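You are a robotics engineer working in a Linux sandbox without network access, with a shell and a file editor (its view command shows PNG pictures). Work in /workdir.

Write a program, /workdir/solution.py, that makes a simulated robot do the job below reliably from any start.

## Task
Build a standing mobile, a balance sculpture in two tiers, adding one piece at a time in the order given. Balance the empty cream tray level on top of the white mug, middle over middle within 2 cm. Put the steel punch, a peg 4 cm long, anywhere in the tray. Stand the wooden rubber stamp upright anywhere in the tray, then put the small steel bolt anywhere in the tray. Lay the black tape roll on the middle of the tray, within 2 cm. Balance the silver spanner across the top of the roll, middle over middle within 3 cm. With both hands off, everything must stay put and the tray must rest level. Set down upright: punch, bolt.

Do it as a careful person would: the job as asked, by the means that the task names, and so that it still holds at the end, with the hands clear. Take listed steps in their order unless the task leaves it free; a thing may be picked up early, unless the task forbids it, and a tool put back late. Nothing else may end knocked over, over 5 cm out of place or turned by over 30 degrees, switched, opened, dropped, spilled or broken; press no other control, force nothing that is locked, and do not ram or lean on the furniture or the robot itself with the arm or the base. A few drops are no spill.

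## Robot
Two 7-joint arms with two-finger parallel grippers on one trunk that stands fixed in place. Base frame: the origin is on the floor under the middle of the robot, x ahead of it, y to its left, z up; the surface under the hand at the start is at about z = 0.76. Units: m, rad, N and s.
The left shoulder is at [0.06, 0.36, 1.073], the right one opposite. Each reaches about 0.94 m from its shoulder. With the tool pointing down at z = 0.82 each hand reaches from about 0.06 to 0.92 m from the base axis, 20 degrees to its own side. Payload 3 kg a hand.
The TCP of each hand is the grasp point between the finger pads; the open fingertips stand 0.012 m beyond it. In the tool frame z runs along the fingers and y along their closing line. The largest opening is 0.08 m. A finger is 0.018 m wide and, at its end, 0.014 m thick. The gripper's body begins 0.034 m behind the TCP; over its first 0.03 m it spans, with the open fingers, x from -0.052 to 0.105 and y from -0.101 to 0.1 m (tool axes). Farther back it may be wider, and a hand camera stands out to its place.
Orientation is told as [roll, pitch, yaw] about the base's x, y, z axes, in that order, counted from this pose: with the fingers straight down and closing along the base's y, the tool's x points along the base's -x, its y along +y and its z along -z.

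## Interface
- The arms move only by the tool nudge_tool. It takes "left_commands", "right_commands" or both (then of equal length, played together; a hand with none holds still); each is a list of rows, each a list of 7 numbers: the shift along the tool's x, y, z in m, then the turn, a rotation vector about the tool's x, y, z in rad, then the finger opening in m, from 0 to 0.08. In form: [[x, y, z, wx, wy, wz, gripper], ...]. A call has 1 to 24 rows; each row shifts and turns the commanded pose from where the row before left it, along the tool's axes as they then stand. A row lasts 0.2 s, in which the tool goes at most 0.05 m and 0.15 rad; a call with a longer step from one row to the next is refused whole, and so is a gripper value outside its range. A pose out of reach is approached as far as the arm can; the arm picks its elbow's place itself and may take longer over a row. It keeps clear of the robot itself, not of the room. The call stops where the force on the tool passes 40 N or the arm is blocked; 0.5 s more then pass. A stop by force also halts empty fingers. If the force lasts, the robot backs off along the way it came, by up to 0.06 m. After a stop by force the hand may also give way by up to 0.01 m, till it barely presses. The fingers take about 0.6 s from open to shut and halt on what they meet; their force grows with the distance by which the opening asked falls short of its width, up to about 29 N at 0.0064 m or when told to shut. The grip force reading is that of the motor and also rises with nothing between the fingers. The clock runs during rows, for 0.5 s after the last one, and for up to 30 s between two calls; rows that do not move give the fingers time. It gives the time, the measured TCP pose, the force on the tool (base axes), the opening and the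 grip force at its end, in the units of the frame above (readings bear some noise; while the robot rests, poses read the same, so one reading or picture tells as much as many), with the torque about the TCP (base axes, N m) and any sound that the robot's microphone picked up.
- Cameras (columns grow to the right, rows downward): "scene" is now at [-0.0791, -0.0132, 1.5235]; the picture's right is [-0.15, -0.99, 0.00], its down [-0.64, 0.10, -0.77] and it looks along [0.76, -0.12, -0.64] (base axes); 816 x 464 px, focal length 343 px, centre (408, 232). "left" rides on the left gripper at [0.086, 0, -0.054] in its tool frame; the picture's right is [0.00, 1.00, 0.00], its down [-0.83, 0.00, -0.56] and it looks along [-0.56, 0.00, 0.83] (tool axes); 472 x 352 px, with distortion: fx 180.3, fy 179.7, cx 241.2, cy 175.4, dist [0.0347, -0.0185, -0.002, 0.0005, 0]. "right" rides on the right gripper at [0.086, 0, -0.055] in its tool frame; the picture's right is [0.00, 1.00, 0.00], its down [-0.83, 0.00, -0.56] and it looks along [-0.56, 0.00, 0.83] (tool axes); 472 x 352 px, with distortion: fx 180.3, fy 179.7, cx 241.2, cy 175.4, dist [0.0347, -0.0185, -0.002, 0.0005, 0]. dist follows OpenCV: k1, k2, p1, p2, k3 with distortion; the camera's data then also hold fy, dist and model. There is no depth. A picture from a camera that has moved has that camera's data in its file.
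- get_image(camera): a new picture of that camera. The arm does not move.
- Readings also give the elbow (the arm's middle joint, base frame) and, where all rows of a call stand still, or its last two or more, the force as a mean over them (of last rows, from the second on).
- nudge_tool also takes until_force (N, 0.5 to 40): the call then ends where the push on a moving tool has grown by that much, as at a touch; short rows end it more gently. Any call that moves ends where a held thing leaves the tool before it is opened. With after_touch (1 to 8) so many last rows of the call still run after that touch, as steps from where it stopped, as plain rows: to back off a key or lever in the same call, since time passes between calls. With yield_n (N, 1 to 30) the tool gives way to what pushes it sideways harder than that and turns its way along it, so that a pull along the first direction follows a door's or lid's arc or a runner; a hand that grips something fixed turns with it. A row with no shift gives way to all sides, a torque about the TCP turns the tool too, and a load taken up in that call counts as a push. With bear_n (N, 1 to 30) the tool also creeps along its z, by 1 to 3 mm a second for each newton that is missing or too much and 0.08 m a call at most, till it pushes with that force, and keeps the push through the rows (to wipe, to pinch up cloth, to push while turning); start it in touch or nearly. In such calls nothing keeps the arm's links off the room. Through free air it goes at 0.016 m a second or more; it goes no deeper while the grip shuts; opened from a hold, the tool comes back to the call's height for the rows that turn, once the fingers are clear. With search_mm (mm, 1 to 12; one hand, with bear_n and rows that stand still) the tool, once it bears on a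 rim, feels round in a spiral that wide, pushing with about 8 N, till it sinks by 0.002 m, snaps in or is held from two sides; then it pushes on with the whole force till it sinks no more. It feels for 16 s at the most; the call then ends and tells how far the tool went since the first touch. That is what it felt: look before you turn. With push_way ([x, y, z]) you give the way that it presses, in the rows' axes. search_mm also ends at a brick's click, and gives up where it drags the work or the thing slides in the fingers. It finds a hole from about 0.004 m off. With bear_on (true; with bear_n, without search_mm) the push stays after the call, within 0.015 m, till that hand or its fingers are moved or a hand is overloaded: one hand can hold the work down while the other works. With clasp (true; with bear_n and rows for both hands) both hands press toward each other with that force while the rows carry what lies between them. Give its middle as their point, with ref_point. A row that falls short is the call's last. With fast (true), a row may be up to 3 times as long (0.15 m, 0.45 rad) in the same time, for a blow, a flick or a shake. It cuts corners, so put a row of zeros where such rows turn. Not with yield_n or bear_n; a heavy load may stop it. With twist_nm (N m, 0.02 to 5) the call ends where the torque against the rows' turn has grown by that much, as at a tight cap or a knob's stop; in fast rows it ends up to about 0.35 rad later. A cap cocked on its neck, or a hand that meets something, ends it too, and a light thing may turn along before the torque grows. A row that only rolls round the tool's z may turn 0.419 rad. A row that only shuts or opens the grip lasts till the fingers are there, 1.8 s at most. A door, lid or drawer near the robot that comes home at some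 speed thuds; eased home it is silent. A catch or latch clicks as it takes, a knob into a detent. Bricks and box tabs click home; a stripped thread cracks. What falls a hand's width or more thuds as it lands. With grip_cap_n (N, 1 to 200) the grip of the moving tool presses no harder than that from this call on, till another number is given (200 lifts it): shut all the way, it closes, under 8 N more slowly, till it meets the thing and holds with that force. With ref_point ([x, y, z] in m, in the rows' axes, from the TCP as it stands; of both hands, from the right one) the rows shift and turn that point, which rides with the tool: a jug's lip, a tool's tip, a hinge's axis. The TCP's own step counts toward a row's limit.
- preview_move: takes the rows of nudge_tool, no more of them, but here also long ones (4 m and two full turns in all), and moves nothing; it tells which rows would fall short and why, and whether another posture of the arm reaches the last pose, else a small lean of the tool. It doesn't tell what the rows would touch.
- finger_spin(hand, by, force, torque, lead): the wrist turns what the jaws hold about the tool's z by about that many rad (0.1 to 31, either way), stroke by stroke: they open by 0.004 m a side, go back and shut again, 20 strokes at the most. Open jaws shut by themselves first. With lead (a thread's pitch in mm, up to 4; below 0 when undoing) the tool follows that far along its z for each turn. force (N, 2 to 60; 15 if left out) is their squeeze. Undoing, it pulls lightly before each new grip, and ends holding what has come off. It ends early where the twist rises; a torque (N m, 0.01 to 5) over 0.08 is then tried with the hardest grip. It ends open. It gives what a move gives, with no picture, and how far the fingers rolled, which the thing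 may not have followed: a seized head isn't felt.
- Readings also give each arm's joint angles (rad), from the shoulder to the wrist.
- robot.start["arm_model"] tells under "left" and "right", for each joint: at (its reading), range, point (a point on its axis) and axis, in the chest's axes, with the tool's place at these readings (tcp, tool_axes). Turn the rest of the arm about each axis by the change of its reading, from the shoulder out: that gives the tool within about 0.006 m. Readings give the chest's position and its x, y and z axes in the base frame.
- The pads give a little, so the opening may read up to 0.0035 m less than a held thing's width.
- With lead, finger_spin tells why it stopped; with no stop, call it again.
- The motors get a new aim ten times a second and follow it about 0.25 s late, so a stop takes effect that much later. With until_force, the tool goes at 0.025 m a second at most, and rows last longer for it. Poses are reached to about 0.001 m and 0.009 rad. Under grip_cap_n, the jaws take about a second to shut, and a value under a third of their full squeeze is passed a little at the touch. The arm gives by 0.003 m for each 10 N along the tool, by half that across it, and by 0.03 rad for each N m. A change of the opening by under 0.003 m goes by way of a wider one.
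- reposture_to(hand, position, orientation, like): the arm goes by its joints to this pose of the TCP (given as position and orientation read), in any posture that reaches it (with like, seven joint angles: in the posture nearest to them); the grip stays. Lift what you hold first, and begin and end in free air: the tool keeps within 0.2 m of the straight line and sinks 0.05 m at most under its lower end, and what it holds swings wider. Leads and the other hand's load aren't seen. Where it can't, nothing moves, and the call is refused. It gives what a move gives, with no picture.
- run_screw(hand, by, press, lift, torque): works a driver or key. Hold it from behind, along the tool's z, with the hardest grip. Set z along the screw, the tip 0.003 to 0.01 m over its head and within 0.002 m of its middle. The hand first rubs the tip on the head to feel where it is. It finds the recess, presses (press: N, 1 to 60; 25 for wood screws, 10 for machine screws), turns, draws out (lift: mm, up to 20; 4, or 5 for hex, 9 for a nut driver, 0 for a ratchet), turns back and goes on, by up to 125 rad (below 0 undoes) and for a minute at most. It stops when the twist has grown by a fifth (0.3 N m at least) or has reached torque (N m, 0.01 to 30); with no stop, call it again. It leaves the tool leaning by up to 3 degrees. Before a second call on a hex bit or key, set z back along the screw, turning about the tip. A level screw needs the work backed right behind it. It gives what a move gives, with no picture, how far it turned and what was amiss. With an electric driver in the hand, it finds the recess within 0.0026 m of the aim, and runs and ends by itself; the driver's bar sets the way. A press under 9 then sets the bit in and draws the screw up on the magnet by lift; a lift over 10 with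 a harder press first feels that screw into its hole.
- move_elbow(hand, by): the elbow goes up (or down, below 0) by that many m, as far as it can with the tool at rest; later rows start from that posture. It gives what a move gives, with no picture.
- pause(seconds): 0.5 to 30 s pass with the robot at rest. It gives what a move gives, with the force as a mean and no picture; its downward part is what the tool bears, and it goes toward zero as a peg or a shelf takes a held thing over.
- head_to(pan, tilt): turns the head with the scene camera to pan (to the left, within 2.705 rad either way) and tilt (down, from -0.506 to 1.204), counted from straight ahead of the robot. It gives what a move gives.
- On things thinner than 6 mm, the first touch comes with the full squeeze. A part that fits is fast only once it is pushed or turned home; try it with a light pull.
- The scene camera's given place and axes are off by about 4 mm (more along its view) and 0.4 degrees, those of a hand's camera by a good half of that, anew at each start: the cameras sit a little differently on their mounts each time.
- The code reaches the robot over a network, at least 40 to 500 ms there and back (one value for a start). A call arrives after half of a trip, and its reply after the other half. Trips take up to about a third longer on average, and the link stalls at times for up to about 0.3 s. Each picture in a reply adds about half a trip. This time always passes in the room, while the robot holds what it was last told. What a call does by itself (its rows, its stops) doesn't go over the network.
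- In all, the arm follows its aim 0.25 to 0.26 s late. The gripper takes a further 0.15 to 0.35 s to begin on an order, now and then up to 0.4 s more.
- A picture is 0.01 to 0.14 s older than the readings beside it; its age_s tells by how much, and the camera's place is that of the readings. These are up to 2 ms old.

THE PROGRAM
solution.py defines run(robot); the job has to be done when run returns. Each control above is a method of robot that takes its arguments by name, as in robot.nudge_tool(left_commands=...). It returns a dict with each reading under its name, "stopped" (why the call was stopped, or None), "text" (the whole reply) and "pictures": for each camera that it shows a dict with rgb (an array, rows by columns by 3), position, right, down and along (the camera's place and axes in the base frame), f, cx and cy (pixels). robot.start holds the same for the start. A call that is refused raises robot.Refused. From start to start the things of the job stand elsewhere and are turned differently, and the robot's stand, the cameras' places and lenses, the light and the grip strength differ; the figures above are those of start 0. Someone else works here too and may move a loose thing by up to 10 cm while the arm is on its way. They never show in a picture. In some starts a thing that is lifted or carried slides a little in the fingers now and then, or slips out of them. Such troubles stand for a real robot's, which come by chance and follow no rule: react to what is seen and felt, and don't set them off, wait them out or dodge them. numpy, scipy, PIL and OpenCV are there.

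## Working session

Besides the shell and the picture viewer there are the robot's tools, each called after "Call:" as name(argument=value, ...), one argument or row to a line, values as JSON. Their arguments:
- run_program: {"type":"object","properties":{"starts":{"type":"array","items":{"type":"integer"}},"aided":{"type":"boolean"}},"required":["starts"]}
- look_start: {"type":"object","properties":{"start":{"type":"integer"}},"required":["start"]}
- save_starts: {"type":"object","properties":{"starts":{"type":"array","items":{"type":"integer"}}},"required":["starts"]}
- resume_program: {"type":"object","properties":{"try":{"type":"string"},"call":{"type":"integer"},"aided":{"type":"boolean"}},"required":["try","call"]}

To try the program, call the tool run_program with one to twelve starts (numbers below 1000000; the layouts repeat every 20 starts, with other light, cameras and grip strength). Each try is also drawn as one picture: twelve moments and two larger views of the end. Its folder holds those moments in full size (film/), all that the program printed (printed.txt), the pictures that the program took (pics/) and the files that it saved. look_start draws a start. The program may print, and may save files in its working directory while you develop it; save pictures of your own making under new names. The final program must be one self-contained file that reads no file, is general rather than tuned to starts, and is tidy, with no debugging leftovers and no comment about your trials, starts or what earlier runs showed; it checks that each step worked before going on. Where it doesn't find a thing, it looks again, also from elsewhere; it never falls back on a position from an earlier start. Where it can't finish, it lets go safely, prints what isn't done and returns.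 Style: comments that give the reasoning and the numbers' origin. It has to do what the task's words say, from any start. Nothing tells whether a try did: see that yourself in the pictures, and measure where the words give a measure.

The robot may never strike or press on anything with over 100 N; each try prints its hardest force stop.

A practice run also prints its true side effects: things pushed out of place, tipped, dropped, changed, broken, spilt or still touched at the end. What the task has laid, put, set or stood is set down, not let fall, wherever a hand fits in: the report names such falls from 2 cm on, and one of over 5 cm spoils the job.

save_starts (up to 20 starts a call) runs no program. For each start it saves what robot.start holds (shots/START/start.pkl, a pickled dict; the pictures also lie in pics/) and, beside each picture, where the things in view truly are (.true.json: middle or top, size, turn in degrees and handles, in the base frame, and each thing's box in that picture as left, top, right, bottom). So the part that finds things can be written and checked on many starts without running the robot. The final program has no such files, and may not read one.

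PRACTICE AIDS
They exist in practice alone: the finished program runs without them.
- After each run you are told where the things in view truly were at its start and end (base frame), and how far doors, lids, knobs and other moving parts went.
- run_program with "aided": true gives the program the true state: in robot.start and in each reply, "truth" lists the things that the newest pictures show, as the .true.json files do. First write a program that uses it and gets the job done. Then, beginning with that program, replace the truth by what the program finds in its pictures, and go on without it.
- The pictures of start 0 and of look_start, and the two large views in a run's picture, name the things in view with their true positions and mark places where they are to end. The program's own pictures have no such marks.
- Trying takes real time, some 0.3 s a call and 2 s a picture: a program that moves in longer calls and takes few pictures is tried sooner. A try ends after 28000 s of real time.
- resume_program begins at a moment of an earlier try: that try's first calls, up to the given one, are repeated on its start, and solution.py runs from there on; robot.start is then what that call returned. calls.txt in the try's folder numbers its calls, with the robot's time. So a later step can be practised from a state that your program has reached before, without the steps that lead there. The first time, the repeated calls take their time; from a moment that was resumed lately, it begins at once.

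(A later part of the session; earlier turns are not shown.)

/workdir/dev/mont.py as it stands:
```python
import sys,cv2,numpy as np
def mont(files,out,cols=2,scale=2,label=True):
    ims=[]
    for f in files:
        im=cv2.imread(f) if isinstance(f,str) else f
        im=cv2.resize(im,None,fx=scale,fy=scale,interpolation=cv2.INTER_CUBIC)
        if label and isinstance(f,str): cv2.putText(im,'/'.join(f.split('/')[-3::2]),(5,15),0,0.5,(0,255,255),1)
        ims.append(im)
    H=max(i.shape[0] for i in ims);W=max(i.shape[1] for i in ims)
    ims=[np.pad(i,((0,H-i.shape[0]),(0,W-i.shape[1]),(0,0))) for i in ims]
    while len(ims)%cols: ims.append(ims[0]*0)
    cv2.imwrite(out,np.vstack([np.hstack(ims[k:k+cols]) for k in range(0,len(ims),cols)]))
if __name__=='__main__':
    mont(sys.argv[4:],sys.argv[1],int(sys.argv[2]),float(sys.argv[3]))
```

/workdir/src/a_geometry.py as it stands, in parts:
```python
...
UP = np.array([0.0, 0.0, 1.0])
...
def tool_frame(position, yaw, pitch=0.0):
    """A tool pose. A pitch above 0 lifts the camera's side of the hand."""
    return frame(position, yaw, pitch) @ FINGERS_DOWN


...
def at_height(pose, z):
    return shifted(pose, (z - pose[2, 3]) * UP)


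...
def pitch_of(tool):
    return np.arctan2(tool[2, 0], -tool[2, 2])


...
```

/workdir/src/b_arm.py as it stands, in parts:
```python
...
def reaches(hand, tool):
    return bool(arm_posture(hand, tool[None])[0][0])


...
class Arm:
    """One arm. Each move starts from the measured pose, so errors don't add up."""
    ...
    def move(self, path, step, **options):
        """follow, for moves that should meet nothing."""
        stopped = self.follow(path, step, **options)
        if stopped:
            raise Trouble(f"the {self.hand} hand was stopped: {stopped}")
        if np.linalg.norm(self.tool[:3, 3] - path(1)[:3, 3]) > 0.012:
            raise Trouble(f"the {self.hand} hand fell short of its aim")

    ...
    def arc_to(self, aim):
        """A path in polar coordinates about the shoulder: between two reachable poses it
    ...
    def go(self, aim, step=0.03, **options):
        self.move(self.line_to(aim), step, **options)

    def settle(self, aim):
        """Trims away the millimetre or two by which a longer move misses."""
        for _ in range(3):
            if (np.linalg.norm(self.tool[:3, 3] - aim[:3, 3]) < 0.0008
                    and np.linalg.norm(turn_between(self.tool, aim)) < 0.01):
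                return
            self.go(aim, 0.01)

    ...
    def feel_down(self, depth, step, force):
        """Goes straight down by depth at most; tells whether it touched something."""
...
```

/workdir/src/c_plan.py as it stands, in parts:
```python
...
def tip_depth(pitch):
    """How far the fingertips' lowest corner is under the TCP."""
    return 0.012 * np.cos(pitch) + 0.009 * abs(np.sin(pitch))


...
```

```bash
cd /workdir; cat src/c_plan.py src/d_view.py src/d2_find.py
```

```text
# --------------------------------------------------------------------------------------
# Planning: which hand takes a thing, how, and how it stands when the thing is set down.
# --------------------------------------------------------------------------------------

# height: of the TCP over the thing's underside; width: of the part between the pads;
# opening: of the fingers on the way in.
Hold = namedtuple("Hold", "height width opening")
HOLDS = {
    "tray": Hold(0.019, 0.004, 0.028),      # the wall, fingertips 3 mm over the floor
    "punch": Hold(0.028, 0.010, 0.032),     # the shank, above the foot
    "stamp": Hold(0.055, 0.026, 0.048),     # the knob's widest part
    "bolt": Hold(0.021, 0.008, 0.030),      # the shank, above the head
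    "roll": Hold(0.034, 0.0195, 0.042),     # the wall: the roll is wider than the hand
    "spanner": Hold(0.0, 0.014, 0.036),     # the shaft's middle, as low as the fingers go
}
LET_GO = 0.011      # the fingers open by this much to let go: 5 mm of play on each side
ENOUGH = 0.008      # least clearance planned for: sight is good to about 3 mm, the arm to 2
PLENTY = 0.025      # more clearance than this earns nothing
TURNS = np.arange(24) * np.pi / 12
# Upright fingers first. A leaning hand reaches farther, or under a tall neighbour.
LEANS = ((0.0,), (-0.45, -0.25, 0.25, 0.45, 0.65))

Goal = namedtuple("Goal", "pose any_yaw cost", defaults=(0.0,))
Move = namedtuple("Move", "score hand pick place goal")


def tip_depth(pitch):
    """How far the fingertips' lowest corner is under the TCP."""
    return 0.012 * np.cos(pitch) + 0.009 * abs(np.sin(pitch))


def grasps(name, pose, pitch):
    """The tool poses that hold an upright thing."""
    height = max(HOLDS[name].height, tip_depth(pitch) + 0.0015)
    own = yaw_of(pose)
    if name == "tray":      # the middle of a long wall: the shortest lever
        spots = [(0.093 * heading(own + side), own + flip)
                 for side in (-np.pi / 2, np.pi / 2) for flip in (0, np.pi)]
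    elif name == "roll":    # anywhere round the wall, with either finger in the hole
        spots = [(0.0478 * heading(yaw + side), yaw) for yaw in TURNS for side in (-np.pi / 2, np.pi / 2)]
    elif name == "spanner":
        spots = [(0, own), (0, own + np.pi)]
    else:                   # shanks and knob are round
        spots = [(0, own + yaw) for yaw in TURNS] if name == "stamp" else [(0, yaw) for yaw in TURNS]
    return [tool_frame(pose[:3, 3] + offset + height * UP, yaw, pitch) for offset, yaw in spots]


def set_downs(goal, held):
    """The tool poses that bring a thing, held at this pose in the tool frame, to the goal."""
    tool = goal.pose @ inverse(held)
    if not goal.any_yaw:
        return [tool]
    hub = frame(goal.pose[:3, 3])
    return [hub @ frame(yaw=yaw - yaw_of(tool)) @ inverse(hub) @ tool for yaw in TURNS]


class Space:
    """Rates tool poses among a set of obstacles."""

    def __init__(self, things, bench):
        self.points, self.bench, self.known = obstacle_points(things), bench, {}

    def rate(self, hand, tools, opening):
        """A score for each pose, about its clearance in m; -inf if it can't be used."""
        keys = [(hand, opening, (np.round(tool[:3], 3) + 0.0).tobytes()) for tool in tools]
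        fresh = [k for k, key in enumerate(keys) if key not in self.known]
        if fresh:
            poses = np.array([tools[k] for k in fresh])
            reachable, span, twist, wrist, elbow = arm_posture(hand, poses)
            reachable &= arm_posture(hand, poses + frame(0.1 * UP) - np.eye(4))[0]
            for i, k in enumerate(fresh):
                self.known[keys[k]] = -np.inf
                if not reachable[i]:
                    continue
                room = min(hand_clearance(poses[i], opening, self.points), body_height(poses[i]),
                           link_clearance(wrist[i], elbow[i], self.points) - 0.01)
                if room >= ENOUGH:
                    self.known[keys[k]] = min(room, PLENTY) - self.strain(poses[i], span[i], twist[i])
        return np.array([self.known[key] for key in keys])

    def strain(self, tool, span, twist):
        """What a pose loses for a stretched arm, a wrist near its stop, a leaning hand, or a
        hand over clutter of unknown height; scaled to compare with m of clearance."""
        corners = transform(tool, [(x, y, -0.034) for x in (-0.05, 0.04) for y in (-0.1, 0, 0.1)] + [(0.1, 0, -0.034)])
        low = corners[corners[:, 2] < BENCH_Z + 0.08]
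        return (0.15 * max(span - 0.66, 0) + 0.15 * max(0.31 - span, 0) + 0.0005 * abs(twist + 0.4)
                + 0.012 * abs(pitch_of(tool)) + 0.0006 * np.sum(self.bench.room(low) == 0))


def best_place(name, hand, held, goals, space, like=None):
    """The best (score, tool pose, goal) for a thing that is held, or None."""
    options = [(tool, goal) for goal in goals for tool in set_downs(goal, held)]
    scores = space.rate(hand, [tool for tool, _ in options], HOLDS[name].width + LET_GO)
    scores = scores - [goal.cost for _, goal in options]
    if like is not None:
        scores -= [0.02 * min(abs(wrap(yaw_of(tool) - yaw_of(like))) + 10 * apart(tool, like), 0.3) for tool, _ in options]
    k = int(np.argmax(scores))
    return (scores[k], *options[k]) if np.isfinite(scores[k]) else None


def picks(name, pose, space, leans, hands=HANDS):
    """The usable grasps as (score, hand, tool pose), best first."""
    tools = [tool for pitch in leans for tool in grasps(name, pose, pitch)]
    found = [(score, hand, tool) for hand in hands
             for score, tool in zip(space.rate(hand, tools, HOLDS[name].opening), tools) if np.isfinite(score)]
    return sorted(found, key=lambda pick: -pick[0])


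def best_move(name, pose, goals, here, there, leans=LEANS, hands=HANDS):
    """The best way to take a thing from pose (in the space here) to one of the goals (in
    the space there) in one grasp, or None."""
    best = None
    for pitches in leans:
        for score, hand, tool in picks(name, pose, here, pitches, hands):
            if best and score * 1.2 + 0.2 * PLENTY <= best.score:
                break
            place = best_place(name, hand, inverse(tool) @ pose, goals, there)
            if place:
                # The tighter end counts most; a shorter turn of the wrist breaks ties.
                total = (min(score, place[0]) + 0.2 * (score + place[0])
                         - 0.0003 * abs(wrap(yaw_of(place[1]) - yaw_of(tool))))
                if not best or total > best.score:
                    best = Move(total, hand, tool, place[1], place[2])
        if best and best.score > 0.018:
            break
    return best


def goals_on_tray(name, things):
    """Where a piece may go, given what stands on the mug so far.

    The tray (120 g) tips when the common weight leaves the mug's rim, 39 mm from the
    middle. The roll needs the inner 57.5 mm, so the punch (45 g) stands just outside that,
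    at one end, and draws the weight 20 mm off; the stamp (30 g) at the other end draws
    it back. The bolt (10 g) goes beside the punch, where the tall stamp is out of the
    hand's way. The spanner lies across the tray, so that it points at neither."""
    tray = things["tray"]
    floor = frame(tray[:3, 3] + TRAY_FLOOR * UP, yaw_of(tray))
    if name == "punch":
        return [Goal(floor @ frame((end * 0.080, 0, 0)), True) for end in (-1, 1)]
    end = np.sign(transform(inverse(floor), things["punch"][:3, 3])[0])
    if name == "stamp":     # midway between the roll's place and the wall
        return [Goal(floor @ frame((-end * 0.082, 0, 0), yaw), False) for yaw in (-np.pi / 2, np.pi / 2)]
    if name == "bolt":
        return [Goal(floor @ frame((end * 0.060, side * 0.056, 0)), True) for side in (-1, 1)]
    if name == "roll":
        return [Goal(floor, True)]
    top = things["roll"][:3, 3] + ROLL_TOP * UP
    return [Goal(frame(top, yaw_of(tray) + side * np.pi / 2 + skew), False, 0.005 * abs(skew))
            for side in (-1, 1) for skew in (0, -0.4, 0.4)]


def goals_on_mug(mug):
    """Where the tray may go: best with both its ends equally far from the nearer shoulder."""
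    dx, dy = min((mug[:2, 3] - SHOULDER[hand][:2] for hand in HANDS), key=np.linalg.norm)
    return [Goal(frame(mug[:3, 3] + MUG_TOP * UP, np.arctan2(dy, dx) + yaw), False, 0.004 * abs(np.cos(yaw)))
            for yaw in TURNS]


# --------------------------------------------------------------------------------------
# Pictures, and fitting the things' shapes to the edges in them.
# --------------------------------------------------------------------------------------
class P:
    log, sigma, win, eps, med, pow = 25.0, 0.6, 3, 0.03, 3.0, 0.0


# A finger as the hand camera sees it, in mm: across the finger, out from the pad's face,
# along the tool. First as three convex pieces, each between two sections (half width,
# inner face, outer face, place); then as the straight edges that always stand out.
FINGER_PIECES = [((9.5, 0.3, 14.7, 10), (9.5, 0.3, 14.7, -7)), ((9.5, 7, 16, -6), (10.5, 17, 27, -22)),
                 ((10.5, 11, 27, -22), (10.5, 11, 27, -36))]
FINGER_LINES = [((9, 0, 9.2), (9, 14, 9.2)), ((9, 14, 9.2), (9, 14, -6)), ((9, 9, 9.2), (9, 9, -6)),
                ((9, 15.3, -6.2), (9, 26.2, -22)), ((9, 8, -6), (-9, 8, -6)), ((-9, 8, -6), (-9, 0, -6))]

Fit = namedtuple("Fit", "score seen pose")


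def camera_pose(picture):
    pose = frame(picture["position"])
    pose[:3, :3] = np.transpose([picture[key] for key in ("right", "down", "along")])
    return pose


class View:
    """One picture with its camera; arm is the arm that carries the camera, if any."""

    def __init__(self, picture, arm=None):
        self.rgb = np.asarray(picture["rgb"], np.float32)
        camera = arm.tool @ arm.camera if arm else camera_pose(picture)
        self.eye, self.axes = camera[:3, 3], camera[:3, :3].T
        self.focal = np.array([picture["f"], picture.get("fy", picture["f"])])
        self.centre = np.array([picture["cx"], picture["cy"]]) - 0.5    # counted to a pixel's middle
        self.lens = np.array(picture.get("dist", np.zeros(5)), float)
        self.size = np.array(self.rgb.shape[1::-1])
        self.open = np.pad(np.ones(self.size[::-1] - 6, np.float32), 3)   # 1 where it shows the room
        if arm:
            self.blank_hand(arm)
        self.fields = {0: self.edge_field()}
        self.colours = colours(self)

    def blank_hand(self, arm):
        body = self.project(transform(arm.tool, [(0.009, 0.06, -0.032)]))
        self.open[int(body[0, 1]):] = 0
        for side, piece in itertools.product((-1, 1), FINGER_PIECES):
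            corners = [(x * half, side * (500 * arm.gap + y), z)
                       for half, inner, outer, z in piece for x in (-1, 1) for y in (inner, outer)]
            pixels = self.project(transform(arm.tool, np.divide(corners, 1000)))
            cv2.fillConvexPoly(self.open, cv2.convexHull(pixels.round().astype(np.int32)), 0)

    def project(self, points):
        """Pixels of points; those behind the camera or far out of view come out as -1000."""
        local = (points - self.eye) @ self.axes.T
        depth = np.maximum(local[..., 2], 1e-3)
        x, y = local[..., 0] / depth, local[..., 1] / depth
        k1, k2, p1, p2, k3 = self.lens
        r2 = np.minimum(x * x + y * y, 4.0)
        radial = 1 + r2 * (k1 + r2 * (k2 + r2 * k3))
        pixels = np.stack([x * radial + 2 * p1 * x * y + p2 * (r2 + 2 * x * x),
                           y * radial + p1 * (r2 + 2 * y * y) + 2 * p2 * x * y], -1) * self.focal + self.centre
        pixels[r2 >= 3.6] = -1000
        return pixels

    def shadow(self, points):
        """Where points appear on a level plane 1 m under the camera: a picture without
        lens or border, for telling what hides what."""
        return (points[:, :2] - self.eye[:2]) / np.maximum(self.eye[2] - points[:, 2:], 0.003)

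    @staticmethod
    def sample(image, pixels):
        flat = np.asarray(pixels, np.float32).reshape(-1, 2)
        padded = np.pad(flat, ((0, -len(flat) % 1024), (0, 0))).reshape(-1, 1024, 2)
        values = cv2.remap(image, padded, None, cv2.INTER_LINEAR)
        return values.reshape(-1, *image.shape[2:])[:len(flat)].reshape(pixels.shape[:-1] + image.shape[2:])

    def edge_field(self):
        """The direction of each edge as a vector of twice its angle, so that it doesn't matter
        which side is lighter. Its length is about 1 on any clear edge, whatever its contrast."""
        levels = cv2.GaussianBlur(np.log(self.rgb + P.log), (0, 0), P.sigma)
        gx, gy = (cv2.Sobel(levels, cv2.CV_32F, *order) / 8 for order in ((1, 0), (0, 1)))
        xx, xy, yy = (gx * gx).sum(2), (gx * gy).sum(2), (gy * gy).sum(2)
        strength = np.sqrt(xx + yy) + 1e-6
        peak = cv2.dilate(strength, np.ones((P.win, P.win)))
        floor = max(P.eps, P.med * np.median(strength))
        scale = self.open / strength / np.hypot(peak, floor) * (strength / peak) ** P.pow
        return np.dstack([(xx - yy) * scale, 2 * xy * scale]).astype(np.float32)

    def field(self, level):
        """The edges, spread over about 2 ** level / 2 pixels."""
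        if level not in self.fields:
            self.fields[level] = cv2.GaussianBlur(self.fields[0], (0, 0), 2 ** level / 2)
        return self.fields[level]


def contour(view, part, pose):
    """The loop round a convex part as the camera sees it."""
    points = transform(pose, np.vstack(part))
    return points[cv2.convexHull(view.shadow(points).astype(np.float32), returnPoints=False)[:, 0]]


def covers(view, loop, points, margin):
    """Which points appear inside a convex loop, by more than margin (m)."""
    corners, spots = view.shadow(loop), view.shadow(points)
    inward = unit(np.roll(corners, -1, 0) - corners) @ np.array([[0, 1], [-1, 0]])
    depth = (spots @ inward.T - np.sum(corners * inward, 1)).min(1)
    return depth * (view.eye[2] - points[:, 2]) > margin


def along(loop, spacing):
    """Evenly spaced points on a loop, and its direction at each."""
    sides = np.roll(loop, -1, 0) - loop
    ends = np.cumsum(np.linalg.norm(sides, axis=1))
    count = max(4, int(ends[-1] / spacing))
    marks = (np.arange(count) + 0.5) * ends[-1] / count
    k = np.searchsorted(ends, marks)
    directions = unit(sides[k])
    return loop[k] + sides[k] - directions * (ends[k] - marks)[:, None], directions


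def screens(view, name, pose, things):
    """The contours of the other things that may hide this one: those on a higher level,
    and those on the same level that are nearer."""
    def rank(name, pose):
        return transform(pose, RIMS[name])[:, 2].min(), np.linalg.norm(pose[:2, 3] - view.eye[:2])
    z, distance = rank(name, pose)
    loops = []
    for other, other_pose in things.items():
        other_z, other_distance = rank(other, other_pose)
        if other != name and (other_z > z + 0.003 or (other_z > z - 0.003 and other_distance < distance)):
            loops += [contour(view, part, other_pose) for part in SHAPES[other].parts]
    return loops


def edges(view, name, pose, in_front=()):
    """The edges that a thing shows to the camera: points, directions, and whether each is in sight."""
    shape = SHAPES[name]
    loops = [contour(view, part, pose) for part in shape.parts]
    distances = np.array([np.linalg.norm(loop.mean(0) - view.eye) for loop in loops])
    marks = [(k, transform(pose, loop)) for k, loop in shape.marks]
    marks = [(k, loop) for k, loop in marks if (view.eye - loop[0]) @ pose[:3, 2] > 0]
    spacing = np.ptp(RIMS[name], axis=0).max() / 28
    samples = [along(loop, spacing) for loop in loops + [loop for _, loop in marks]]
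    owner = np.repeat(list(range(len(loops))) + [k for k, _ in marks], [len(points) for points, _ in samples])
    points, directions = (np.vstack(column) for column in zip(*samples))
    shown = np.ones(len(points), bool)
    for k, loop in enumerate(loops):
        # The mug's and the spanner's parts run into each other with no edge between them.
        behind = owner != k if name == "spanner" else owner > k if name == "mug" else distances[owner] > distances[k]
        if behind.any():
            shown &= ~(behind & covers(view, loop, points, 0.0003))
    points, directions = points[shown], directions[shown]
    in_sight = view.sample(view.open, view.project(points)) > 0.99
    for loop in in_front:
        in_sight &= ~covers(view, loop, points, -0.002)
    return points, directions, in_sight


def moved(pose, motion, hub):
    """A pose after a motion: a shift and a rotation vector about the hub."""
    change = frame(hub + motion[:3])
    change[:3, :3] = Rotation.from_rotvec(motion[3:]).as_matrix()
    return change @ frame(-hub) @ pose


def fit_edges(view, edges_at, pose, freedoms, hub=None, rounds=6):
    """The pose within the freedoms (rows of greatest motions about the hub) whose edges best
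    match the picture. Each round tries a grid of motions on edges blurred to suit the grid,
    and leaves the next round one grid step of freedom."""
    freedoms = np.array(freedoms, float)
    steps = 5 if len(freedoms) < 4 else 3
    for _ in range(rounds):
        points, directions, in_sight = edges_at(pose)
        if in_sight.sum() < 10:
            return Fit(0.0, 0.0, pose)
        points, directions, pivot = points[in_sight], directions[in_sight], pose[:3, 3] if hub is None else hub
        pixels = view.project(points)
        dx, dy = unit(view.project(points + 0.001 * directions) - pixels).T
        normals = np.c_[dy * dy - dx * dx, -2 * dx * dy].astype(np.float32)
        speeds = freedoms[:, None, :3] + np.cross(freedoms[:, None, 3:], points - pivot)
        slopes = 100 * (view.project(points + 0.01 * speeds) - pixels)
        spans = np.percentile(np.linalg.norm(slopes, axis=2), 75, axis=1)
        pitch = max(spans.max() / steps, 0.25)      # of the grid, in pixels
        counts = np.ceil(spans / pitch - 1e-6).clip(1, steps).astype(int)
        grid = np.stack(np.meshgrid(*[np.linspace(-1, 1, 2 * n + 1) for n in counts]), -1).reshape(-1, len(counts))
        field = view.field(int(np.clip(np.log2(pitch) + 0.8, 0, 5)))
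        values = view.sample(field, pixels + np.tensordot(grid, slopes, 1))
        # The second term keeps a thing where it was along a freedom that the picture doesn't tell.
        scores = values.reshape(len(grid), -1) @ normals.ravel() / len(points) - 0.002 * np.sum(grid ** 2, 1)
        best = np.argmax(scores)
        pose = moved(pose, grid[best] @ freedoms, pivot)
        if pitch == 0.25:
            break
        freedoms, steps = 1.3 * freedoms / counts[:, None], 3
    return Fit(scores[best], in_sight.mean(), pose)


def sliding(shift, turn):
    """The freedoms of a thing on a level surface."""
    return [(shift, 0, 0, 0, 0, 0), (0, shift, 0, 0, 0, 0)] + [(0, 0, 0, 0, 0, turn)] * (turn > 0)


def camera_on_hand(picture, arm):
    """A hand camera's pose in the tool frame. Its given place is off by up to 6 mm, so it is
    measured against the fingers in the picture."""
    lines = np.array([[(x, side * (500 * arm.gap + y), z) for x, y, z in line]
                      for side in (-1, 1) for line in FINGER_LINES]) / 1000
    points = np.linspace(lines[:, 0], lines[:, 1], 12)[1:-1]
    directions = np.broadcast_to(unit(lines[:, 1] - lines[:, 0]), points.shape).reshape(-1, 3)
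    view = View(picture)
    fit = fit_edges(view, lambda pose: (transform(pose, points.reshape(-1, 3)), directions @ pose[:3, :3].T,
                                        np.ones(len(directions), bool)),
                    arm.tool, np.c_[view.axes * [[0.006], [0.006], [0.012]], np.zeros((3, 3))])
    return inverse(fit.pose if fit.score > 0.4 else arm.tool) @ camera_pose(picture)


class Bench:
    """Which parts of the bench have been seen bare, on a 5 mm grid."""

    CELL, CORNER, SHAPE = 0.005, np.array([-0.3, -1.3]), (280, 520)
    GRID = np.dstack([np.indices(SHAPE).transpose(1, 2, 0) * CELL + CORNER, np.full(SHAPE, BENCH_Z)])

    def __init__(self):
        self.grid = self.GRID
        self.bare = np.zeros(self.SHAPE, bool)
        self.distance = np.zeros(self.SHAPE)

    def add(self, view):
        pixels = view.project(self.grid)
        red, green, blue = cv2.GaussianBlur(view.rgb, (0, 0), 1.0).transpose(2, 0, 1)
        is_green = ((green > 1.25 * red + 4) & (green > blue)).astype(np.float32)
        self.bare |= view.sample(is_green * view.open, pixels) > 0.9
        self.distance = ndimage.distance_transform_edt(self.bare) * self.CELL

    def room(self, points):
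        """How far it is from each point to anything that isn't bare bench."""
        cells = np.round((np.reshape(points, (-1, 3))[:, :2] - self.CORNER) / self.CELL).astype(int)
        cells = np.clip(cells, 0, np.array(self.SHAPE) - 1)
        return self.distance[cells[:, 0], cells[:, 1]]


# --------------------------------------------------------------------------------------
# Finding a thing: its colour gives places to try, its edges decide.
# --------------------------------------------------------------------------------------

# colour: the map in which it makes a blob; size: that blob's radius; period: the turn
# after which it looks the same (0 if round).
Look = namedtuple("Look", "colour size period slight", defaults=(False,))
LOOKS = {"mug": Look("pale", 0.035, 2 * np.pi), "tray": Look("pale", 0.07, np.pi),
         "punch": Look("pale", 0.010, np.pi, True), "stamp": Look("wood", 0.018, np.pi),
         "bolt": Look("pale", 0.007, np.pi / 3, True), "roll": Look("wood", 0.035, 0),
         "spanner": Look("pale", 0.04, 2 * np.pi, True)}


def ramp(values, low, high):
    return np.clip((values - low) / (high - low), 0, 1)


def colours(view):
    red, green, blue = cv2.GaussianBlur(view.rgb, (0, 0), 0.7).transpose(2, 0, 1)
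    bench = ramp((green - red) / (green + red + 20), 0.06, 0.14) * ramp(green / (blue + 1), 0.85, 1.0)
    wood = ramp((red - blue) / (red + blue + 20), 0.10, 0.18) * (red > green)
    level = np.median(green[bench > 0.9]) if np.any(bench > 0.9) else 100
    pale = (1 - bench) * (1 - wood) * ramp(green / level, 0.4, 0.8)
    return {name: (values * view.open).astype(np.float32) for name, values in dict(bench=bench, wood=wood, pale=pale).items()}


def silhouette(view, things, grow=0):
    """1 where the things appear, widened by so many pixels."""
    mask = np.zeros(view.open.shape, np.uint8)
    for name, pose in things.items():
        for part in SHAPES[name].parts:
            pixels = view.project(along(contour(view, part, pose), 0.002)[0])
            pixels = pixels[pixels[:, 0] > -1000]
            if len(pixels) > 2:
                cv2.fillConvexPoly(mask, cv2.convexHull((4 * pixels).round().astype(np.int32)), 1, shift=2)
    return cv2.dilate(mask, cv2.getStructuringElement(cv2.MORPH_ELLIPSE, (2 * grow + 1,) * 2))


def seeds(view, name, others, region, count):
    """Bench points at which the picture has a blob of the thing's colour and size, best first."""
    look, known = LOOKS[name], silhouette(view, others, 2)
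    pixels = view.project(Bench.GRID + RIMS[name][:, 2].max() / 2 * UP)
    plan = view.sample(view.colours[look.colour] * (1 - known), pixels)
    if look.slight:
        clutter = view.sample((view.open - view.colours["bench"] - view.colours["wood"]) * (1 - known), pixels)
        plan *= ramp(cv2.GaussianBlur(clutter, (0, 0), 0.02 / Bench.CELL), 0.55, 0.3)
    sigma = 0.7 * look.size / Bench.CELL
    blob = cv2.GaussianBlur(plan, (0, 0), sigma) - cv2.GaussianBlur(plan, (0, 0), 2.5 * sigma)
    peaks = (blob == ndimage.maximum_filter(blob, 2 * int(sigma) + 3)) & region & (blob > 0.01)
    order = np.argsort(-blob[peaks])[:count]
    return Bench.GRID[peaks][order], blob[peaks][order]


def colouring(view, name, pose, others):
    per_mm = 0.001 * view.focal[0] / ((pose[:3, 3] - view.eye) @ view.axes[2])
    body = silhouette(view, {name: pose})
    distance = cv2.distanceTransform(1 - body, cv2.DIST_L2, 3)
    free = (view.open > 0) & (silhouette(view, others, 2) == 0)
    inside, halo = free & (body > 0), free & (distance > 1.2 + per_mm) & (distance < 2.5 + 8 * per_mm)
    if not inside.any() or not halo.any():
        return np.zeros(6)
    return np.array([view.colours[c][m].mean() for m in (inside, halo) for c in ("bench", "wood", "pale")])


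def fit_thing(view, name, pose, shift, turn, things, rounds=6):
    in_front = screens(view, name, pose, things)
    return fit_edges(view, lambda pose: edges(view, name, pose, in_front), pose,
                     sliding(shift, turn if LOOKS[name].period else 0), rounds=rounds)


def fit_at(view, name, spot, rests, things, shift):
    """The best fit of a thing near a spot, however it is turned, in each of these postures."""
    fits = []
    for rest in rests:
        period = LOOKS[name].period if tilt_of(rest) < 0.1 else 2 * np.pi
        count = int(np.ceil(period / 0.55))
        rough = [fit_thing(view, name, frame(spot, yaw) @ rest, shift, period / max(count, 1) / 2, things, 1)
                 for yaw in np.linspace(0, period, max(count, 1), endpoint=False)]
        rough.sort(key=lambda fit: -fit.score * min(fit.seen, 0.7))
        fits += [fit_thing(view, name, fit.pose, shift / 3, 0.12, things) for fit in rough[:2]]
    return max(fits, key=lambda fit: fit.score * min(fit.seen, 0.7))
```

```bash
cd /workdir; cat src/e_job0.py src/x_aided.py dev/data.py dev/fake.py
```

```text
class Job:
    def __init__(self, robot):
        self.robot = robot
        self.arms = {hand: Arm(robot, hand) for hand in HANDS}
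        self.bench, self.things, self.built = Bench(), {}, ["mug"]
        for camera, picture in robot.start["pictures"].items():
            self.bench.add(View(picture, self.arms.get(camera)))
        self.things = {n: p for n, (p, t) in true_poses(robot.start["truth"]).items()}

    def look(self, camera, tag):
        self.robot.tag = tag
        reply = self.robot.get_image(camera=camera)
        view = View(reply["pictures"][camera], self.arms.get(camera))
        self.seen = true_poses(reply["truth"])
        for n, (p, t) in self.seen.items():
            self.things[n] = p
            if t > 10: print("TILTED", n, t)
        self.bench.add(view)
        return view

    def space(self, without=(), things=None):
        things = self.things if things is None else things
        return Space({n: p for n, p in things.items() if n not in without}, self.bench)

    def travel(self, arm, aim, load=None, held=None, step=0.04):
        points = obstacle_points({n: p for n, p in self.things.items() if n != load})
        path = arm.arc_to(aim)
        marks = np.linspace(0, 1, 21)
        body = np.array([c for box in hand_boxes(arm.opening) for c in itertools.product(*box.T)])
        if load:
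            body = np.vstack([body, transform(held, RIMS[load])])
        needs = []
        for s in marks:
            tool = path(s)
            own = transform(tool, body)
            radius = np.linalg.norm(own[:, :2] - tool[:2, 3], axis=1).max() + 0.04
            near = np.linalg.norm(points[:, :2] - tool[:2, 3], axis=1) < radius
            needs.append(points[near, 2].max(initial=BENCH_Z + 0.01) + 0.025 + tool[2, 3] - own[:, 2].min())
        if apart(arm.tool, aim) < 0.02 and np.linalg.norm(turn_between(arm.tool, aim)) < 0.1:
            return arm.go(aim, step)
        z = max(needs)
        z0, z1 = max(z, arm.tool[2, 3]), max(z, aim[2, 3])
        if z0 > arm.tool[2, 3] + 0.002:
            arm.go(at_height(arm.tool, z0), 0.03)
        arm.move(arm.arc_to(at_height(aim, z1)), step)
        if z1 > aim[2, 3] + 0.002:
            arm.go(aim, 0.03)

    def park(self, hand):
        arm = self.arms[hand]
        azimuth = SIDE[hand] * 1.0
        aim = tool_frame(SHOULDER[hand] + 0.45 * heading(azimuth), azimuth)
        if apart(arm.tool, aim) > 0.03:
            arm.opening = WIDE_OPEN
            self.travel(arm, aim, step=0.048)

    def use(self, hand):
        self.park(HANDS[hand == "left"])
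        return self.arms[hand]

    def survey(self):
        for hand in HANDS:
            arm = self.use(hand)
            for azimuth in (0.2, -0.5):
                azimuth *= SIDE[hand]
                self.travel(arm, tool_frame(SHOULDER[hand] + 0.56 * heading(azimuth) - 0.03 * UP, azimuth, 0.3), step=0.048)
                self.look(hand, "survey")
        self.park("right")
        self.robot.head_to(pan=float(np.arctan2(*self.things["mug"][1::-1, 3])), tilt=0.85)
        self.look("scene", "survey")

    def future(self, name):
        """The things as they will stand when it is this piece's turn."""
        things = dict(self.things)
        for earlier in ("tray",) + PIECES[:PIECES.index(name)]:
            if earlier in self.built:
                continue
            if earlier == "tray":
                things["tray"] = self.planned_tray
            else:
                things[earlier] = goals_on_tray(earlier, things)[0].pose
        return things

    def goals(self, name, things=None):
        things = self.things if things is None else things
        return goals_on_mug(things["mug"]) if name == "tray" else goals_on_tray(name, things)

    def spot_for(self, name):
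        """A free spot from which the piece can later go straight on the tray."""
        now, later = self.space([name]), self.future(name)
        then = self.space([name], later)
        pose, goals = self.things[name], self.goals(name, later)
        takers = {hand for _, hand, _ in picks(name, pose, now, sum(LEANS, ()))}
        tools = np.array([tool for goal in goals for tool in grasps(name, goal.pose, 0.0)])
        givers = {hand for hand in HANDS if arm_posture(hand, tools + frame(0.1 * UP) - np.eye(4))[0].any()}
        spots = self.bench.grid[::6, ::6].reshape(-1, 3)
        spots = spots[self.bench.room(spots) > 0.03]
        for hands in (takers, givers):
            radii = np.array([np.linalg.norm((spots - SHOULDER[hand])[:, :2], axis=1) for hand in hands])
            spots = spots[np.any((radii > 0.37) & (radii < 0.78), 0)] if hands else spots[:0]
        neighbours = spatial.cKDTree(np.vstack([now.points, then.points])[:, :2])
        long = name == "spanner"
        reach = np.linalg.norm(RIMS[name][:, :2], axis=1).max()
        footprint = RIMS[name][::8] if long else reach * np.array([heading(a) for a in TURNS] + [np.zeros(3)])
        options = []
        for spot, yaw in itertools.product(spots, TURNS[::3] if long else [0]):
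            points = transform(frame(spot, yaw), footprint)
            room = neighbours.query(points[:, :2])[0].min()
            if room > 0.03 and self.bench.room(points).min() > 0.025:
                cost = np.linalg.norm(spot - pose[:3, 3]) + 4 * max(0.11 - room, 0)
                options.append((cost, Goal(frame(spot, yaw), not long)))
        found = []
        for cost, goal in sorted(options, key=lambda option: option[0])[:150]:
            first = best_move(name, pose, [goal], now, now)
            second = first and best_move(name, first.place @ inverse(first.pick) @ pose, goals, then, then, LEANS[:1])
            if second:
                found.append((min(first.score, second.score) + 0.3 * (first.score + second.score) - 0.02 * cost, goal))
                if len(found) == 8:
                    break
        if not found:
            raise Trouble(f"no free spot for the {name}")
        return [max(found, key=lambda f: f[0])[1]]

    def transfer(self, name, goals):
        hold = HOLDS[name]
        tall = RIMS[name][:, 2].max()
        for attempt in range(4):
            pose = self.things[name]
            space = self.space([name])
            move = best_move(name, pose, goals(), space, space)
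            if not move:
                raise Trouble(f"no way to move the {name}")
            print(name, move.hand, "score %.4f" % move.score, "pick", np.round(move.pick[:3, 3], 3), "yaw %.0f pitch %.0f" % (np.degrees(yaw_of(move.pick)), np.degrees(pitch_of(move.pick))), "place", np.round(move.place[:3, 3], 3), "yaw %.0f" % np.degrees(yaw_of(move.place)))
            arm = self.use(move.hand)
            arm.opening = WIDE_OPEN
            self.travel(arm, at_height(move.pick, BENCH_Z + (0.17 if name == "tray" else tall + 0.085)), step=0.048)
            self.look(arm.hand, "hover " + name)
            if apart(pose, self.things[name]) > 0.008:
                continue
            arm.opening = hold.opening
            pick = self.things[name] @ inverse(pose) @ move.pick
            arm.go(at_height(pick, BENCH_Z + tall + 0.025), 0.025)
            arm.settle(at_height(pick, BENCH_Z + tall + 0.025))
            self.look(arm.hand, "near " + name)
            if apart(pose, self.things[name]) > 0.008:
                continue
            break
        arm.go(pick, 0.01, until_force=5)
        arm.settle(pick)
        self.robot.load = name
        arm.set_fingers(0.0)
        print("gap", arm.gap)
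        self.look(arm.hand, "gripped " + name)
        arm.go(shifted(arm.tool, 0.025 * UP), 0.01)
        self.look(arm.hand, "lifted " + name)
        held = inverse(arm.tool) @ self.things[name]
        space = self.space([name])
        _, place, goal = best_place(name, arm.hand, held, goals(), space, move.place)
        self.travel(arm, shifted(place, 0.06 * UP), name, held, 0.03)
        self.look(arm.hand, "over " + name)
        if name == "tray":
            self.look("scene", "over " + name)
        held = inverse(arm.tool) @ self.things[name]
        _, place2, goal = best_place(name, arm.hand, held, goals(), space, place)
        if apart(place, place2) > 0.02 or abs(wrap(yaw_of(place) - yaw_of(place2))) > 0.1:
            print("re-aim")
            self.travel(arm, shifted(place2, 0.06 * UP), name, held, 0.03)
        place = place2
        arm.go(shifted(place, 0.012 * UP), 0.015)
        arm.settle(shifted(place, 0.012 * UP))
        self.look(arm.hand, "low " + name)
        touched = arm.feel_down(0.018, 0.001, 0.6)
        print("touch", touched, np.round((arm.tool[:3, 3] - place[:3, 3]) * 1000, 1), "gap", arm.gap)
        arm.set_fingers(arm.gap + LET_GO)
        self.robot.load = None
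        arm.go(at_height(arm.tool, goal.pose[2, 3] + tall + 0.03), 0.012)
        arm.opening = WIDE_OPEN
        arm.go(at_height(arm.tool, goal.pose[2, 3] + (0.17 if name == "tray" else max(tall + 0.085, 0.12))), 0.03)
        self.look(arm.hand, "after " + name)
        print("placed", name, "off by", np.round((self.things[name][:3, 3] - goal.pose[:3, 3]) * 1000, 1), "tilt", self.seen.get(name, (0, None))[1])

    def clear_way(self):
        space = self.space(["tray"])
        move = best_move("tray", self.things["tray"], self.goals("tray"), space, space)
        self.planned_tray = move.place @ inverse(move.pick) @ self.things["tray"]
        for name in PIECES:
            later = self.future(name)
            then = self.space([name], later)
            if not [p for p in picks(name, later[name], then, LEANS[0]) if p[0] > 0.012]:
                if picks(name, later[name], self.space([name], {n: p for n, p in later.items() if n != "tray"}), LEANS[0]) or hand_clearance(later[name] @ FINGERS_DOWN, 0, obstacle_points({"tray": later["tray"]})) < 0.1:
                    print("clearing", name)
                    goals = self.spot_for(name)
                    self.transfer(name, lambda: goals)

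    def add(self, name):
        for attempt in range(5):
            try:
                if name == "tray":
                    self.clear_way()
                space = self.space([name])
                if not best_move(name, self.things[name], self.goals(name), space, space, LEANS[:1]):
                    print("relay", name)
                    goals = self.spot_for(name)
                    self.transfer(name, lambda: goals)
                self.transfer(name, lambda: self.goals(name))
                self.built.append(name)
                return True
            except Trouble as trouble:
                print("TROUBLE", trouble)
                for arm in self.arms.values():
                    if arm.opening == 0:
                        self.look(arm.hand, "trouble " + name)
                        self.robot.pause(seconds=1.5)
                        self.look(arm.hand, "trouble " + name)
                        print(arm.gap, self.seen.get(name))
                        arm.set_fingers(0.03)
                        self.robot.load = None
                        arm.go(at_height(arm.tool, 1.0))
                        self.look(arm.hand, "trouble " + name)
                self.look("scene", "trouble " + name)
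                if name in self.seen and self.seen[name][1] > 10:
                    return False
        return False

    def work(self):
        self.survey()
        for name in ("tray",) + PIECES:
            if not self.add(name):
                break
        for hand in HANDS:
            self.park(hand)
        self.look("scene", "end")
        print("END", {n: (np.round((p[:3, 3] - self.things["mug"][:3, 3]) * 1000).tolist(), t) for n, (p, t) in self.seen.items()})


def run(robot):
    import io, contextlib
    tap, buf = Tap(robot), io.StringIO()
    try:
        with contextlib.redirect_stdout(buf):
            Job(tap).work()
    finally:
        tap.save()
        open("log.txt", "w").write(buf.getvalue())
        print("\n".join(l[:130] for l in buf.getvalue().split("\n") if "TRUTH" in l or l.startswith(("TROUBLE", "TILTED")))[:700])
import pickle
TRUE_NAMES={'sample tray':'tray','mug':'mug','spare punch':'punch','rubber stamp':'stamp','cover bolt':'bolt','duct tape':'roll','spanner':'spanner'}
def true_poses(truth):
    out={}
    for t in truth:
        if 'centre' not in t or t['name'] not in TRUE_NAMES: continue
        n=TRUE_NAMES[t['name']];yaw=np.radians(t['yaw']);c=np.array(t['centre'])
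        c[2]-=t['size'][2]/2
        if n=='spanner': c[2]+=0.0005
        if abs(c[2]-0.76)<0.0011: c[2]=0.76
        if n=='mug': c-=0.019*heading(yaw)
        if n=='tray': yaw+=np.pi/2
        out[n]=(frame(c,yaw),t['tilt'])
    return out
class Tap:
    """Records pictures with truth, and reports things that move while not held."""
    def __init__(s,robot):
        s.robot=robot;s.start=robot.start;s.Refused=robot.Refused;s.log=[];s.last=robot.start;s.prev={};s.tag='start';s.n=0
        for c,p in robot.start['pictures'].items(): s.keep(c,p,robot.start)
    def keep(s,c,p,r):
        s.log.append(dict(cam=c,tag=s.tag,n=s.n,pic={k:(v if k!='rgb' else cv2.imencode('.png',np.asarray(v))[1]) for k,v in p.items()},truth=r.get('truth'),read={k:v for k,v in s.last.items() if k not in('pictures','truth','text')}))
    def __getattr__(s,name):
        f=getattr(s.robot,name)
        def call(**kw):
            r=f(**kw);s.n+=1
            if 'time' in r: s.last=r
            for c,p in (r.get('pictures') or {}).items(): s.keep(c,p,r)
            extra=[l for l in r['text'].split('\n') if not l.startswith(('left_','right_','chest','time','head pan','left joints','right joints','stops so far'))]
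            if name!='get_image' and extra: print('   [%d] %s'%(s.n,extra))
            if r.get('truth'):
                cur=true_poses(r['truth'])
                for n,(p,tilt) in cur.items():
                    held=[h for h in HANDS if np.linalg.norm(np.array(s.last[h+'_position'])-p[:3,3])<0.13 and s.last[h+'_grip_force']>3]
                    if held:
                        h=held[0];ro,pi,ya=s.last[h+'_orientation']
                        p=inverse(frame(s.last[h+'_position'],ya,pi,ro))@p
                    if n in s.prev and s.prev[n][2]==held and s.prev[n][3]==(s.last['left_position'] if 0 else 0):
                        q,tq=s.prev[n][:2]
                        if (np.linalg.norm(q[:3,3]-p[:3,3])>0.0026 or abs(tq-tilt)>2 or abs(wrap(yaw_of(q)-yaw_of(p)))>0.07) and (not held or n==getattr(s,'load',None)):
                            print('   [%d] TRUTH %s %s moved by %s mm, yaw %.0f, tilt %s->%s t=%.1f L%s R%s'%(s.n,n,'in hand' if held else '',np.round((p[:3,3]-q[:3,3])*1000),np.degrees(wrap(yaw_of(p)-yaw_of(q))),tq,tilt,s.last['time'],s.last['left_position'],s.last['right_position']))
                    s.prev[n]=(p,tilt,held,0)
                s.truth=cur
            return r
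        return call
    def save(s): pickle.dump(s.log,open('log.pkl','wb'))
import sys,pickle,cv2,glob,os,numpy as np
sys.path.insert(0,'/workdir/dev')
from mont import mont
import types
def build(parts=('a_geometry','b_arm','c_plan','d_view','d2_find','x_aided')):
    m=types.ModuleType('S');src=''.join(open(f'/workdir/src/{p}.py').read() for p in parts)
    open('/tmp/S_build.py','w').write(src);exec(compile(src,'/tmp/S_build.py','exec'),m.__dict__);return m
S=build()
RUNS=sorted(os.path.basename(os.path.dirname(p)) for p in glob.glob('/workdir/runs/*/log.pkl'))
def pic(e): return dict(e['pic'],rgb=img(e))
def load(run,mount=True):
    L=pickle.load(open(f'/workdir/runs/{run}/log.pkl','rb'))
    for cam in ('left','right') if mount else ():
        e=[e for e in L if e['cam']==cam][0];m=S.camera_on_hand(pic(e),arm_of(e))
        for e in L:
            if e['cam']==cam: e['mount']=m
    return L
def img(e): return cv2.imdecode(e['pic']['rgb'],1)
class A: pass
def arm_of(e):
    if e['cam']=='scene': return None
    a=A();h=e['cam'];r=e['read'];ro,pi,ya=r[h+'_orientation']
    a.tool=S.frame(r[h+'_position'],ya,pi,ro)@S.FINGERS_DOWN;a.gap=r[h+'_finger_gap'];a.hand=h;a.camera=e.get('mount');return a
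def view(e):
    p=dict(e['pic']);p['rgb']=img(e);return S.View(p,arm_of(e))
def truth(e): return S.true_poses(e['truth'])
def crop(v,pts,size=300,margin=8,over=None,gain=1.0):
    px=v.project(pts);px=px[px[:,0]>-900];lo=px.min(0)-margin;hi=px.max(0)+margin;c=(lo+hi)/2;h=(hi-lo).max()/2;k=size/(2*h)
    M=np.array([[k,0,size/2-k*c[0]],[0,k,size/2-k*c[1]]])
    im=cv2.warpAffine(np.clip(v.rgb[:,:,::-1]*gain,0,255).astype(np.uint8),M,(size,size),flags=cv2.INTER_CUBIC)
    for col,q in (over or []):
        for x,y in q@M[:,:2].T+M[:,2]: cv2.circle(im,(int(round(x*4)),int(round(y*4))),4,col,-1,cv2.LINE_AA,2)
    return im
# kinematic stand-in for the robot, to test planning offline
import sys,pickle,json,time,numpy as np
sys.path.insert(0,'/workdir')
import solution as S
from scipy.spatial.transform import Rotation as Rot
class Fake:
    class Refused(Exception): pass
    def __init__(s,i):
        s.start=pickle.load(open(f'/workdir/shots/{i}/start.pkl','rb'))
        s.T={t['name']:t for t in json.load(open(f'/workdir/shots/{i}/pics/000_scene.true.json'))['things'] if 'centre' in t and t['name'] in S.TRUE_NAMES}
        s.start['truth']=[dict(t) for t in s.T.values()]
        s.r={k:v for k,v in s.start.items() if k!='pictures'};s.held={};s.calls=0
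        s.tool={h:S.Arm(s,h).tool for h in S.HANDS};s.g={h:0.08 for h in S.HANDS}
    def reply(s):
        for h in S.HANDS:
            t=s.tool[h];s.r[h+'_position']=np.round(t[:3,3],4).tolist()
            s.r[h+'_orientation']=Rot.from_matrix((t@S.FINGERS_DOWN)[:3,:3]).as_euler('xyz').tolist()
            s.r[h+'_joint angles']=[0]*6+[S.arm_posture(h,t[None])[2][0]];s.r[h+'_finger_gap']=max(s.g[h],0.01)
        s.r['truth']=[dict(t) for t in s.T.values()];s.r['text']='';s.r['stopped']=None;s.calls+=1
        return dict(s.r)
    def nudge_tool(s,until_force=None,**kw):
        (k,rows),=kw.items();h=k.split('_')[0]
        assert len(rows)<=24
        for w in rows:
            assert np.linalg.norm(w[:3])<=0.05 and np.linalg.norm(w[3:6])<=0.15,w
            d=np.eye(4);d[:3,3]=w[:3];d[:3,:3]=Rot.from_rotvec(w[3:6]).as_matrix()
            if until_force==0.6: d[:3,3]*=12/18
            old=s.tool[h];s.tool[h]=old@d
            p=S.arm_posture(h,s.tool[h][None])
            if p[1][0]>0.716: print('  !! stretched',h,p[1])
            if w[6]==0 and h not in s.held:
                s.held[h]=min(s.T,key=lambda n:abs(np.linalg.norm(np.array(s.T[n]['centre'][:2])-old[:2,3])-{'sample tray':0.093,'duct tape':0.048}.get(n,0)))
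            if w[6]>0: s.held.pop(h,None)
            s.g[h]=w[6]
            if h in s.held:
                t=s.T[s.held[h]];M=s.tool[h]@S.inverse(old)
                t['centre']=S.transform(M,t['centre']).tolist();t['yaw']+=np.degrees(S.yaw_of(M))
        return s.reply()
    def get_image(s,camera):
        r=s.reply();r['pictures']={camera:s.start['pictures'][camera]};return r
    def head_to(s,**k): return s.reply()
    def pause(s,**k): return s.reply()
if __name__=='__main__':
    import io,contextlib
    for i in map(int,sys.argv[1:]):
        f=Fake(i);t=time.time();buf=io.StringIO()
        with contextlib.redirect_stdout(buf):
            try: S.Job(S.Tap(f)).work()
            except Exception as e:
                import traceback;print(traceback.format_exc())
        print('==',i,'calls',f.calls,'%.1fs'%(time.time()-t))
        print('\n'.join(l for l in buf.getvalue().split('\n') if not l.startswith(('gap','touch','placed','   [','END')) and l))
```

```bash
cd /workdir; cat > /tmp/probe.py <<'EOF'
def run(robot):
    arm = Arm(robot, "left")
    spot = np.array([0.62, 0.58, 0.0])
    az = np.arctan2(0.22, 0.56)
    for opening, pitch, yaw in ((0.02, -0.7, az), (0.02, -0.85, az), (0.02, 0, az-2.8), (0.02, 0.6, az-2.8), (0.02, 0.8, az-2.8), (0.02, 0.95, az-2.8), (0.02, 1.1, az-2.8), (0.02, 1.25, az-2.8), (0.02, 0, az-1.57), (0.02, 0.9, az-1.57), (0.02, -0.6, az-1.57), (0.02, 0.9, az)):
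        arm.opening = opening
        aim = tool_frame(spot + 0.85 * UP, yaw, pitch)
        try:
            arm.move(arm.arc_to(aim), 0.04)
            arm.go(at_height(aim, 0.81)); arm.settle(at_height(aim, 0.81))
            hit = arm.feel_down(0.045, 0.002, 1.0)
            print(pitch, round(yaw - az, 2), hit, "z %.1f" % ((arm.tool[2, 3] - 0.76) * 1000), "tip %.1f" % (tip_depth(pitch) * 1000), "pitch %.3f" % pitch_of(arm.tool), reaches("left", arm.tool))
            arm.go(at_height(arm.tool, 0.85))
        except Trouble as t:
            print(pitch, round(yaw - az, 2), t, reaches("left", aim), np.round(arm.tool[:3, 3], 3)); continue
EOF
cat src/a_geometry.py src/b_arm.py src/c_plan.py src/d_view.py src/d2_find.py src/x_aided.py /tmp/probe.py > solution.py
```

```text
(no output)
```

Call:
run_program(
  starts=[0],
  aided=true,
)

```text
start 0: the program ran to its end; ended at 161 s after 69 calls; force stops 0; side effects: none; picture: runs/008_start0/film.png
truly, at the start (base frame, m): sample tray middle [0.605, -0.278, 0.772], turned 90.0 degrees; mug middle [0.655, 0.006, 0.807], turned 63.0 degrees; spare punch middle [0.61, 0.329, 0.78], turned 40.0 degrees; sample tray top [0.605, -0.278, 0.764], turned 90.0 degrees; rubber stamp middle [0.635, 0.277, 0.795], turned 139.0 degrees; cover bolt middle [0.553, -0.096, 0.773], turned 37.0 degrees; duct tape middle [0.833, 0.154, 0.784], turned -178.0 degrees; spanner middle [0.503, 0.381, 0.764], turned 90.0 degrees
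truly, at the end (base frame, m): sample tray middle [0.605, -0.278, 0.772], turned 90.0 degrees; mug middle [0.655, 0.006, 0.807], turned 63.0 degrees; spare punch middle [0.61, 0.329, 0.78], turned 40.0 degrees; sample tray top [0.605, -0.278, 0.764], turned 90.0 degrees; rubber stamp middle [0.635, 0.277, 0.795], turned 139.0 degrees; cover bolt middle [0.553, -0.096, 0.773], turned 37.0 degrees; duct tape middle [0.833, 0.154, 0.784], turned -178.0 degrees; spanner middle [0.503, 0.381, 0.764], turned 90.0 degrees; scorched mouse shell middle [0.78, 0.65, 0.774], turned 62.0 degrees; mouse shell middle [0.995, 0.519, 0.777], turned 25.0 degrees; mouse shell middle [0.961, 0.394, 0.774], turned 91.0 degrees; mouse shell middle [0.909, 0.308, 0.782], turned 62.0 degrees; mouse shell middle [0.968, 0.389, 0.793], turned 107.0 degrees; mouse shell middle [1.03, 0.463, 0.797], turned 24.0 degrees
-0.7 0.0 the left hand fell short of its aim False [0.591 0.484 0.907]
-0.85 0.0 the left hand fell short of its aim False [0.591 0.483 0.906]
0 -2.8 True z 12.5 tip 12.0 pitch -0.002 True
0.6 -2.8 True z 15.3 tip 15.0 pitch 0.600 False
0.8 -2.8 True z 15.0 tip 14.8 pitch 0.798 False
0.95 -2.8 True z 16.1 tip 14.3 pitch 0.949 False
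1.1 -2.8 True z 26.0 tip 13.5 pitch 1.098 False
1.25 -2.8 True z 35.0 tip 12.3 pitch 1.248 False
0 -1.57 True z 12.4 tip 12.0 pitch 0.004 True
0.9 -1.57 True z 14.6 tip 14.5 pitch 0.899 True
-0.6 -1.57 True z 15.2 tip 15.0 pitch -0.600 True
0.9 0.0 True z 14.6 tip 14.5 pitch 0.909 False
```

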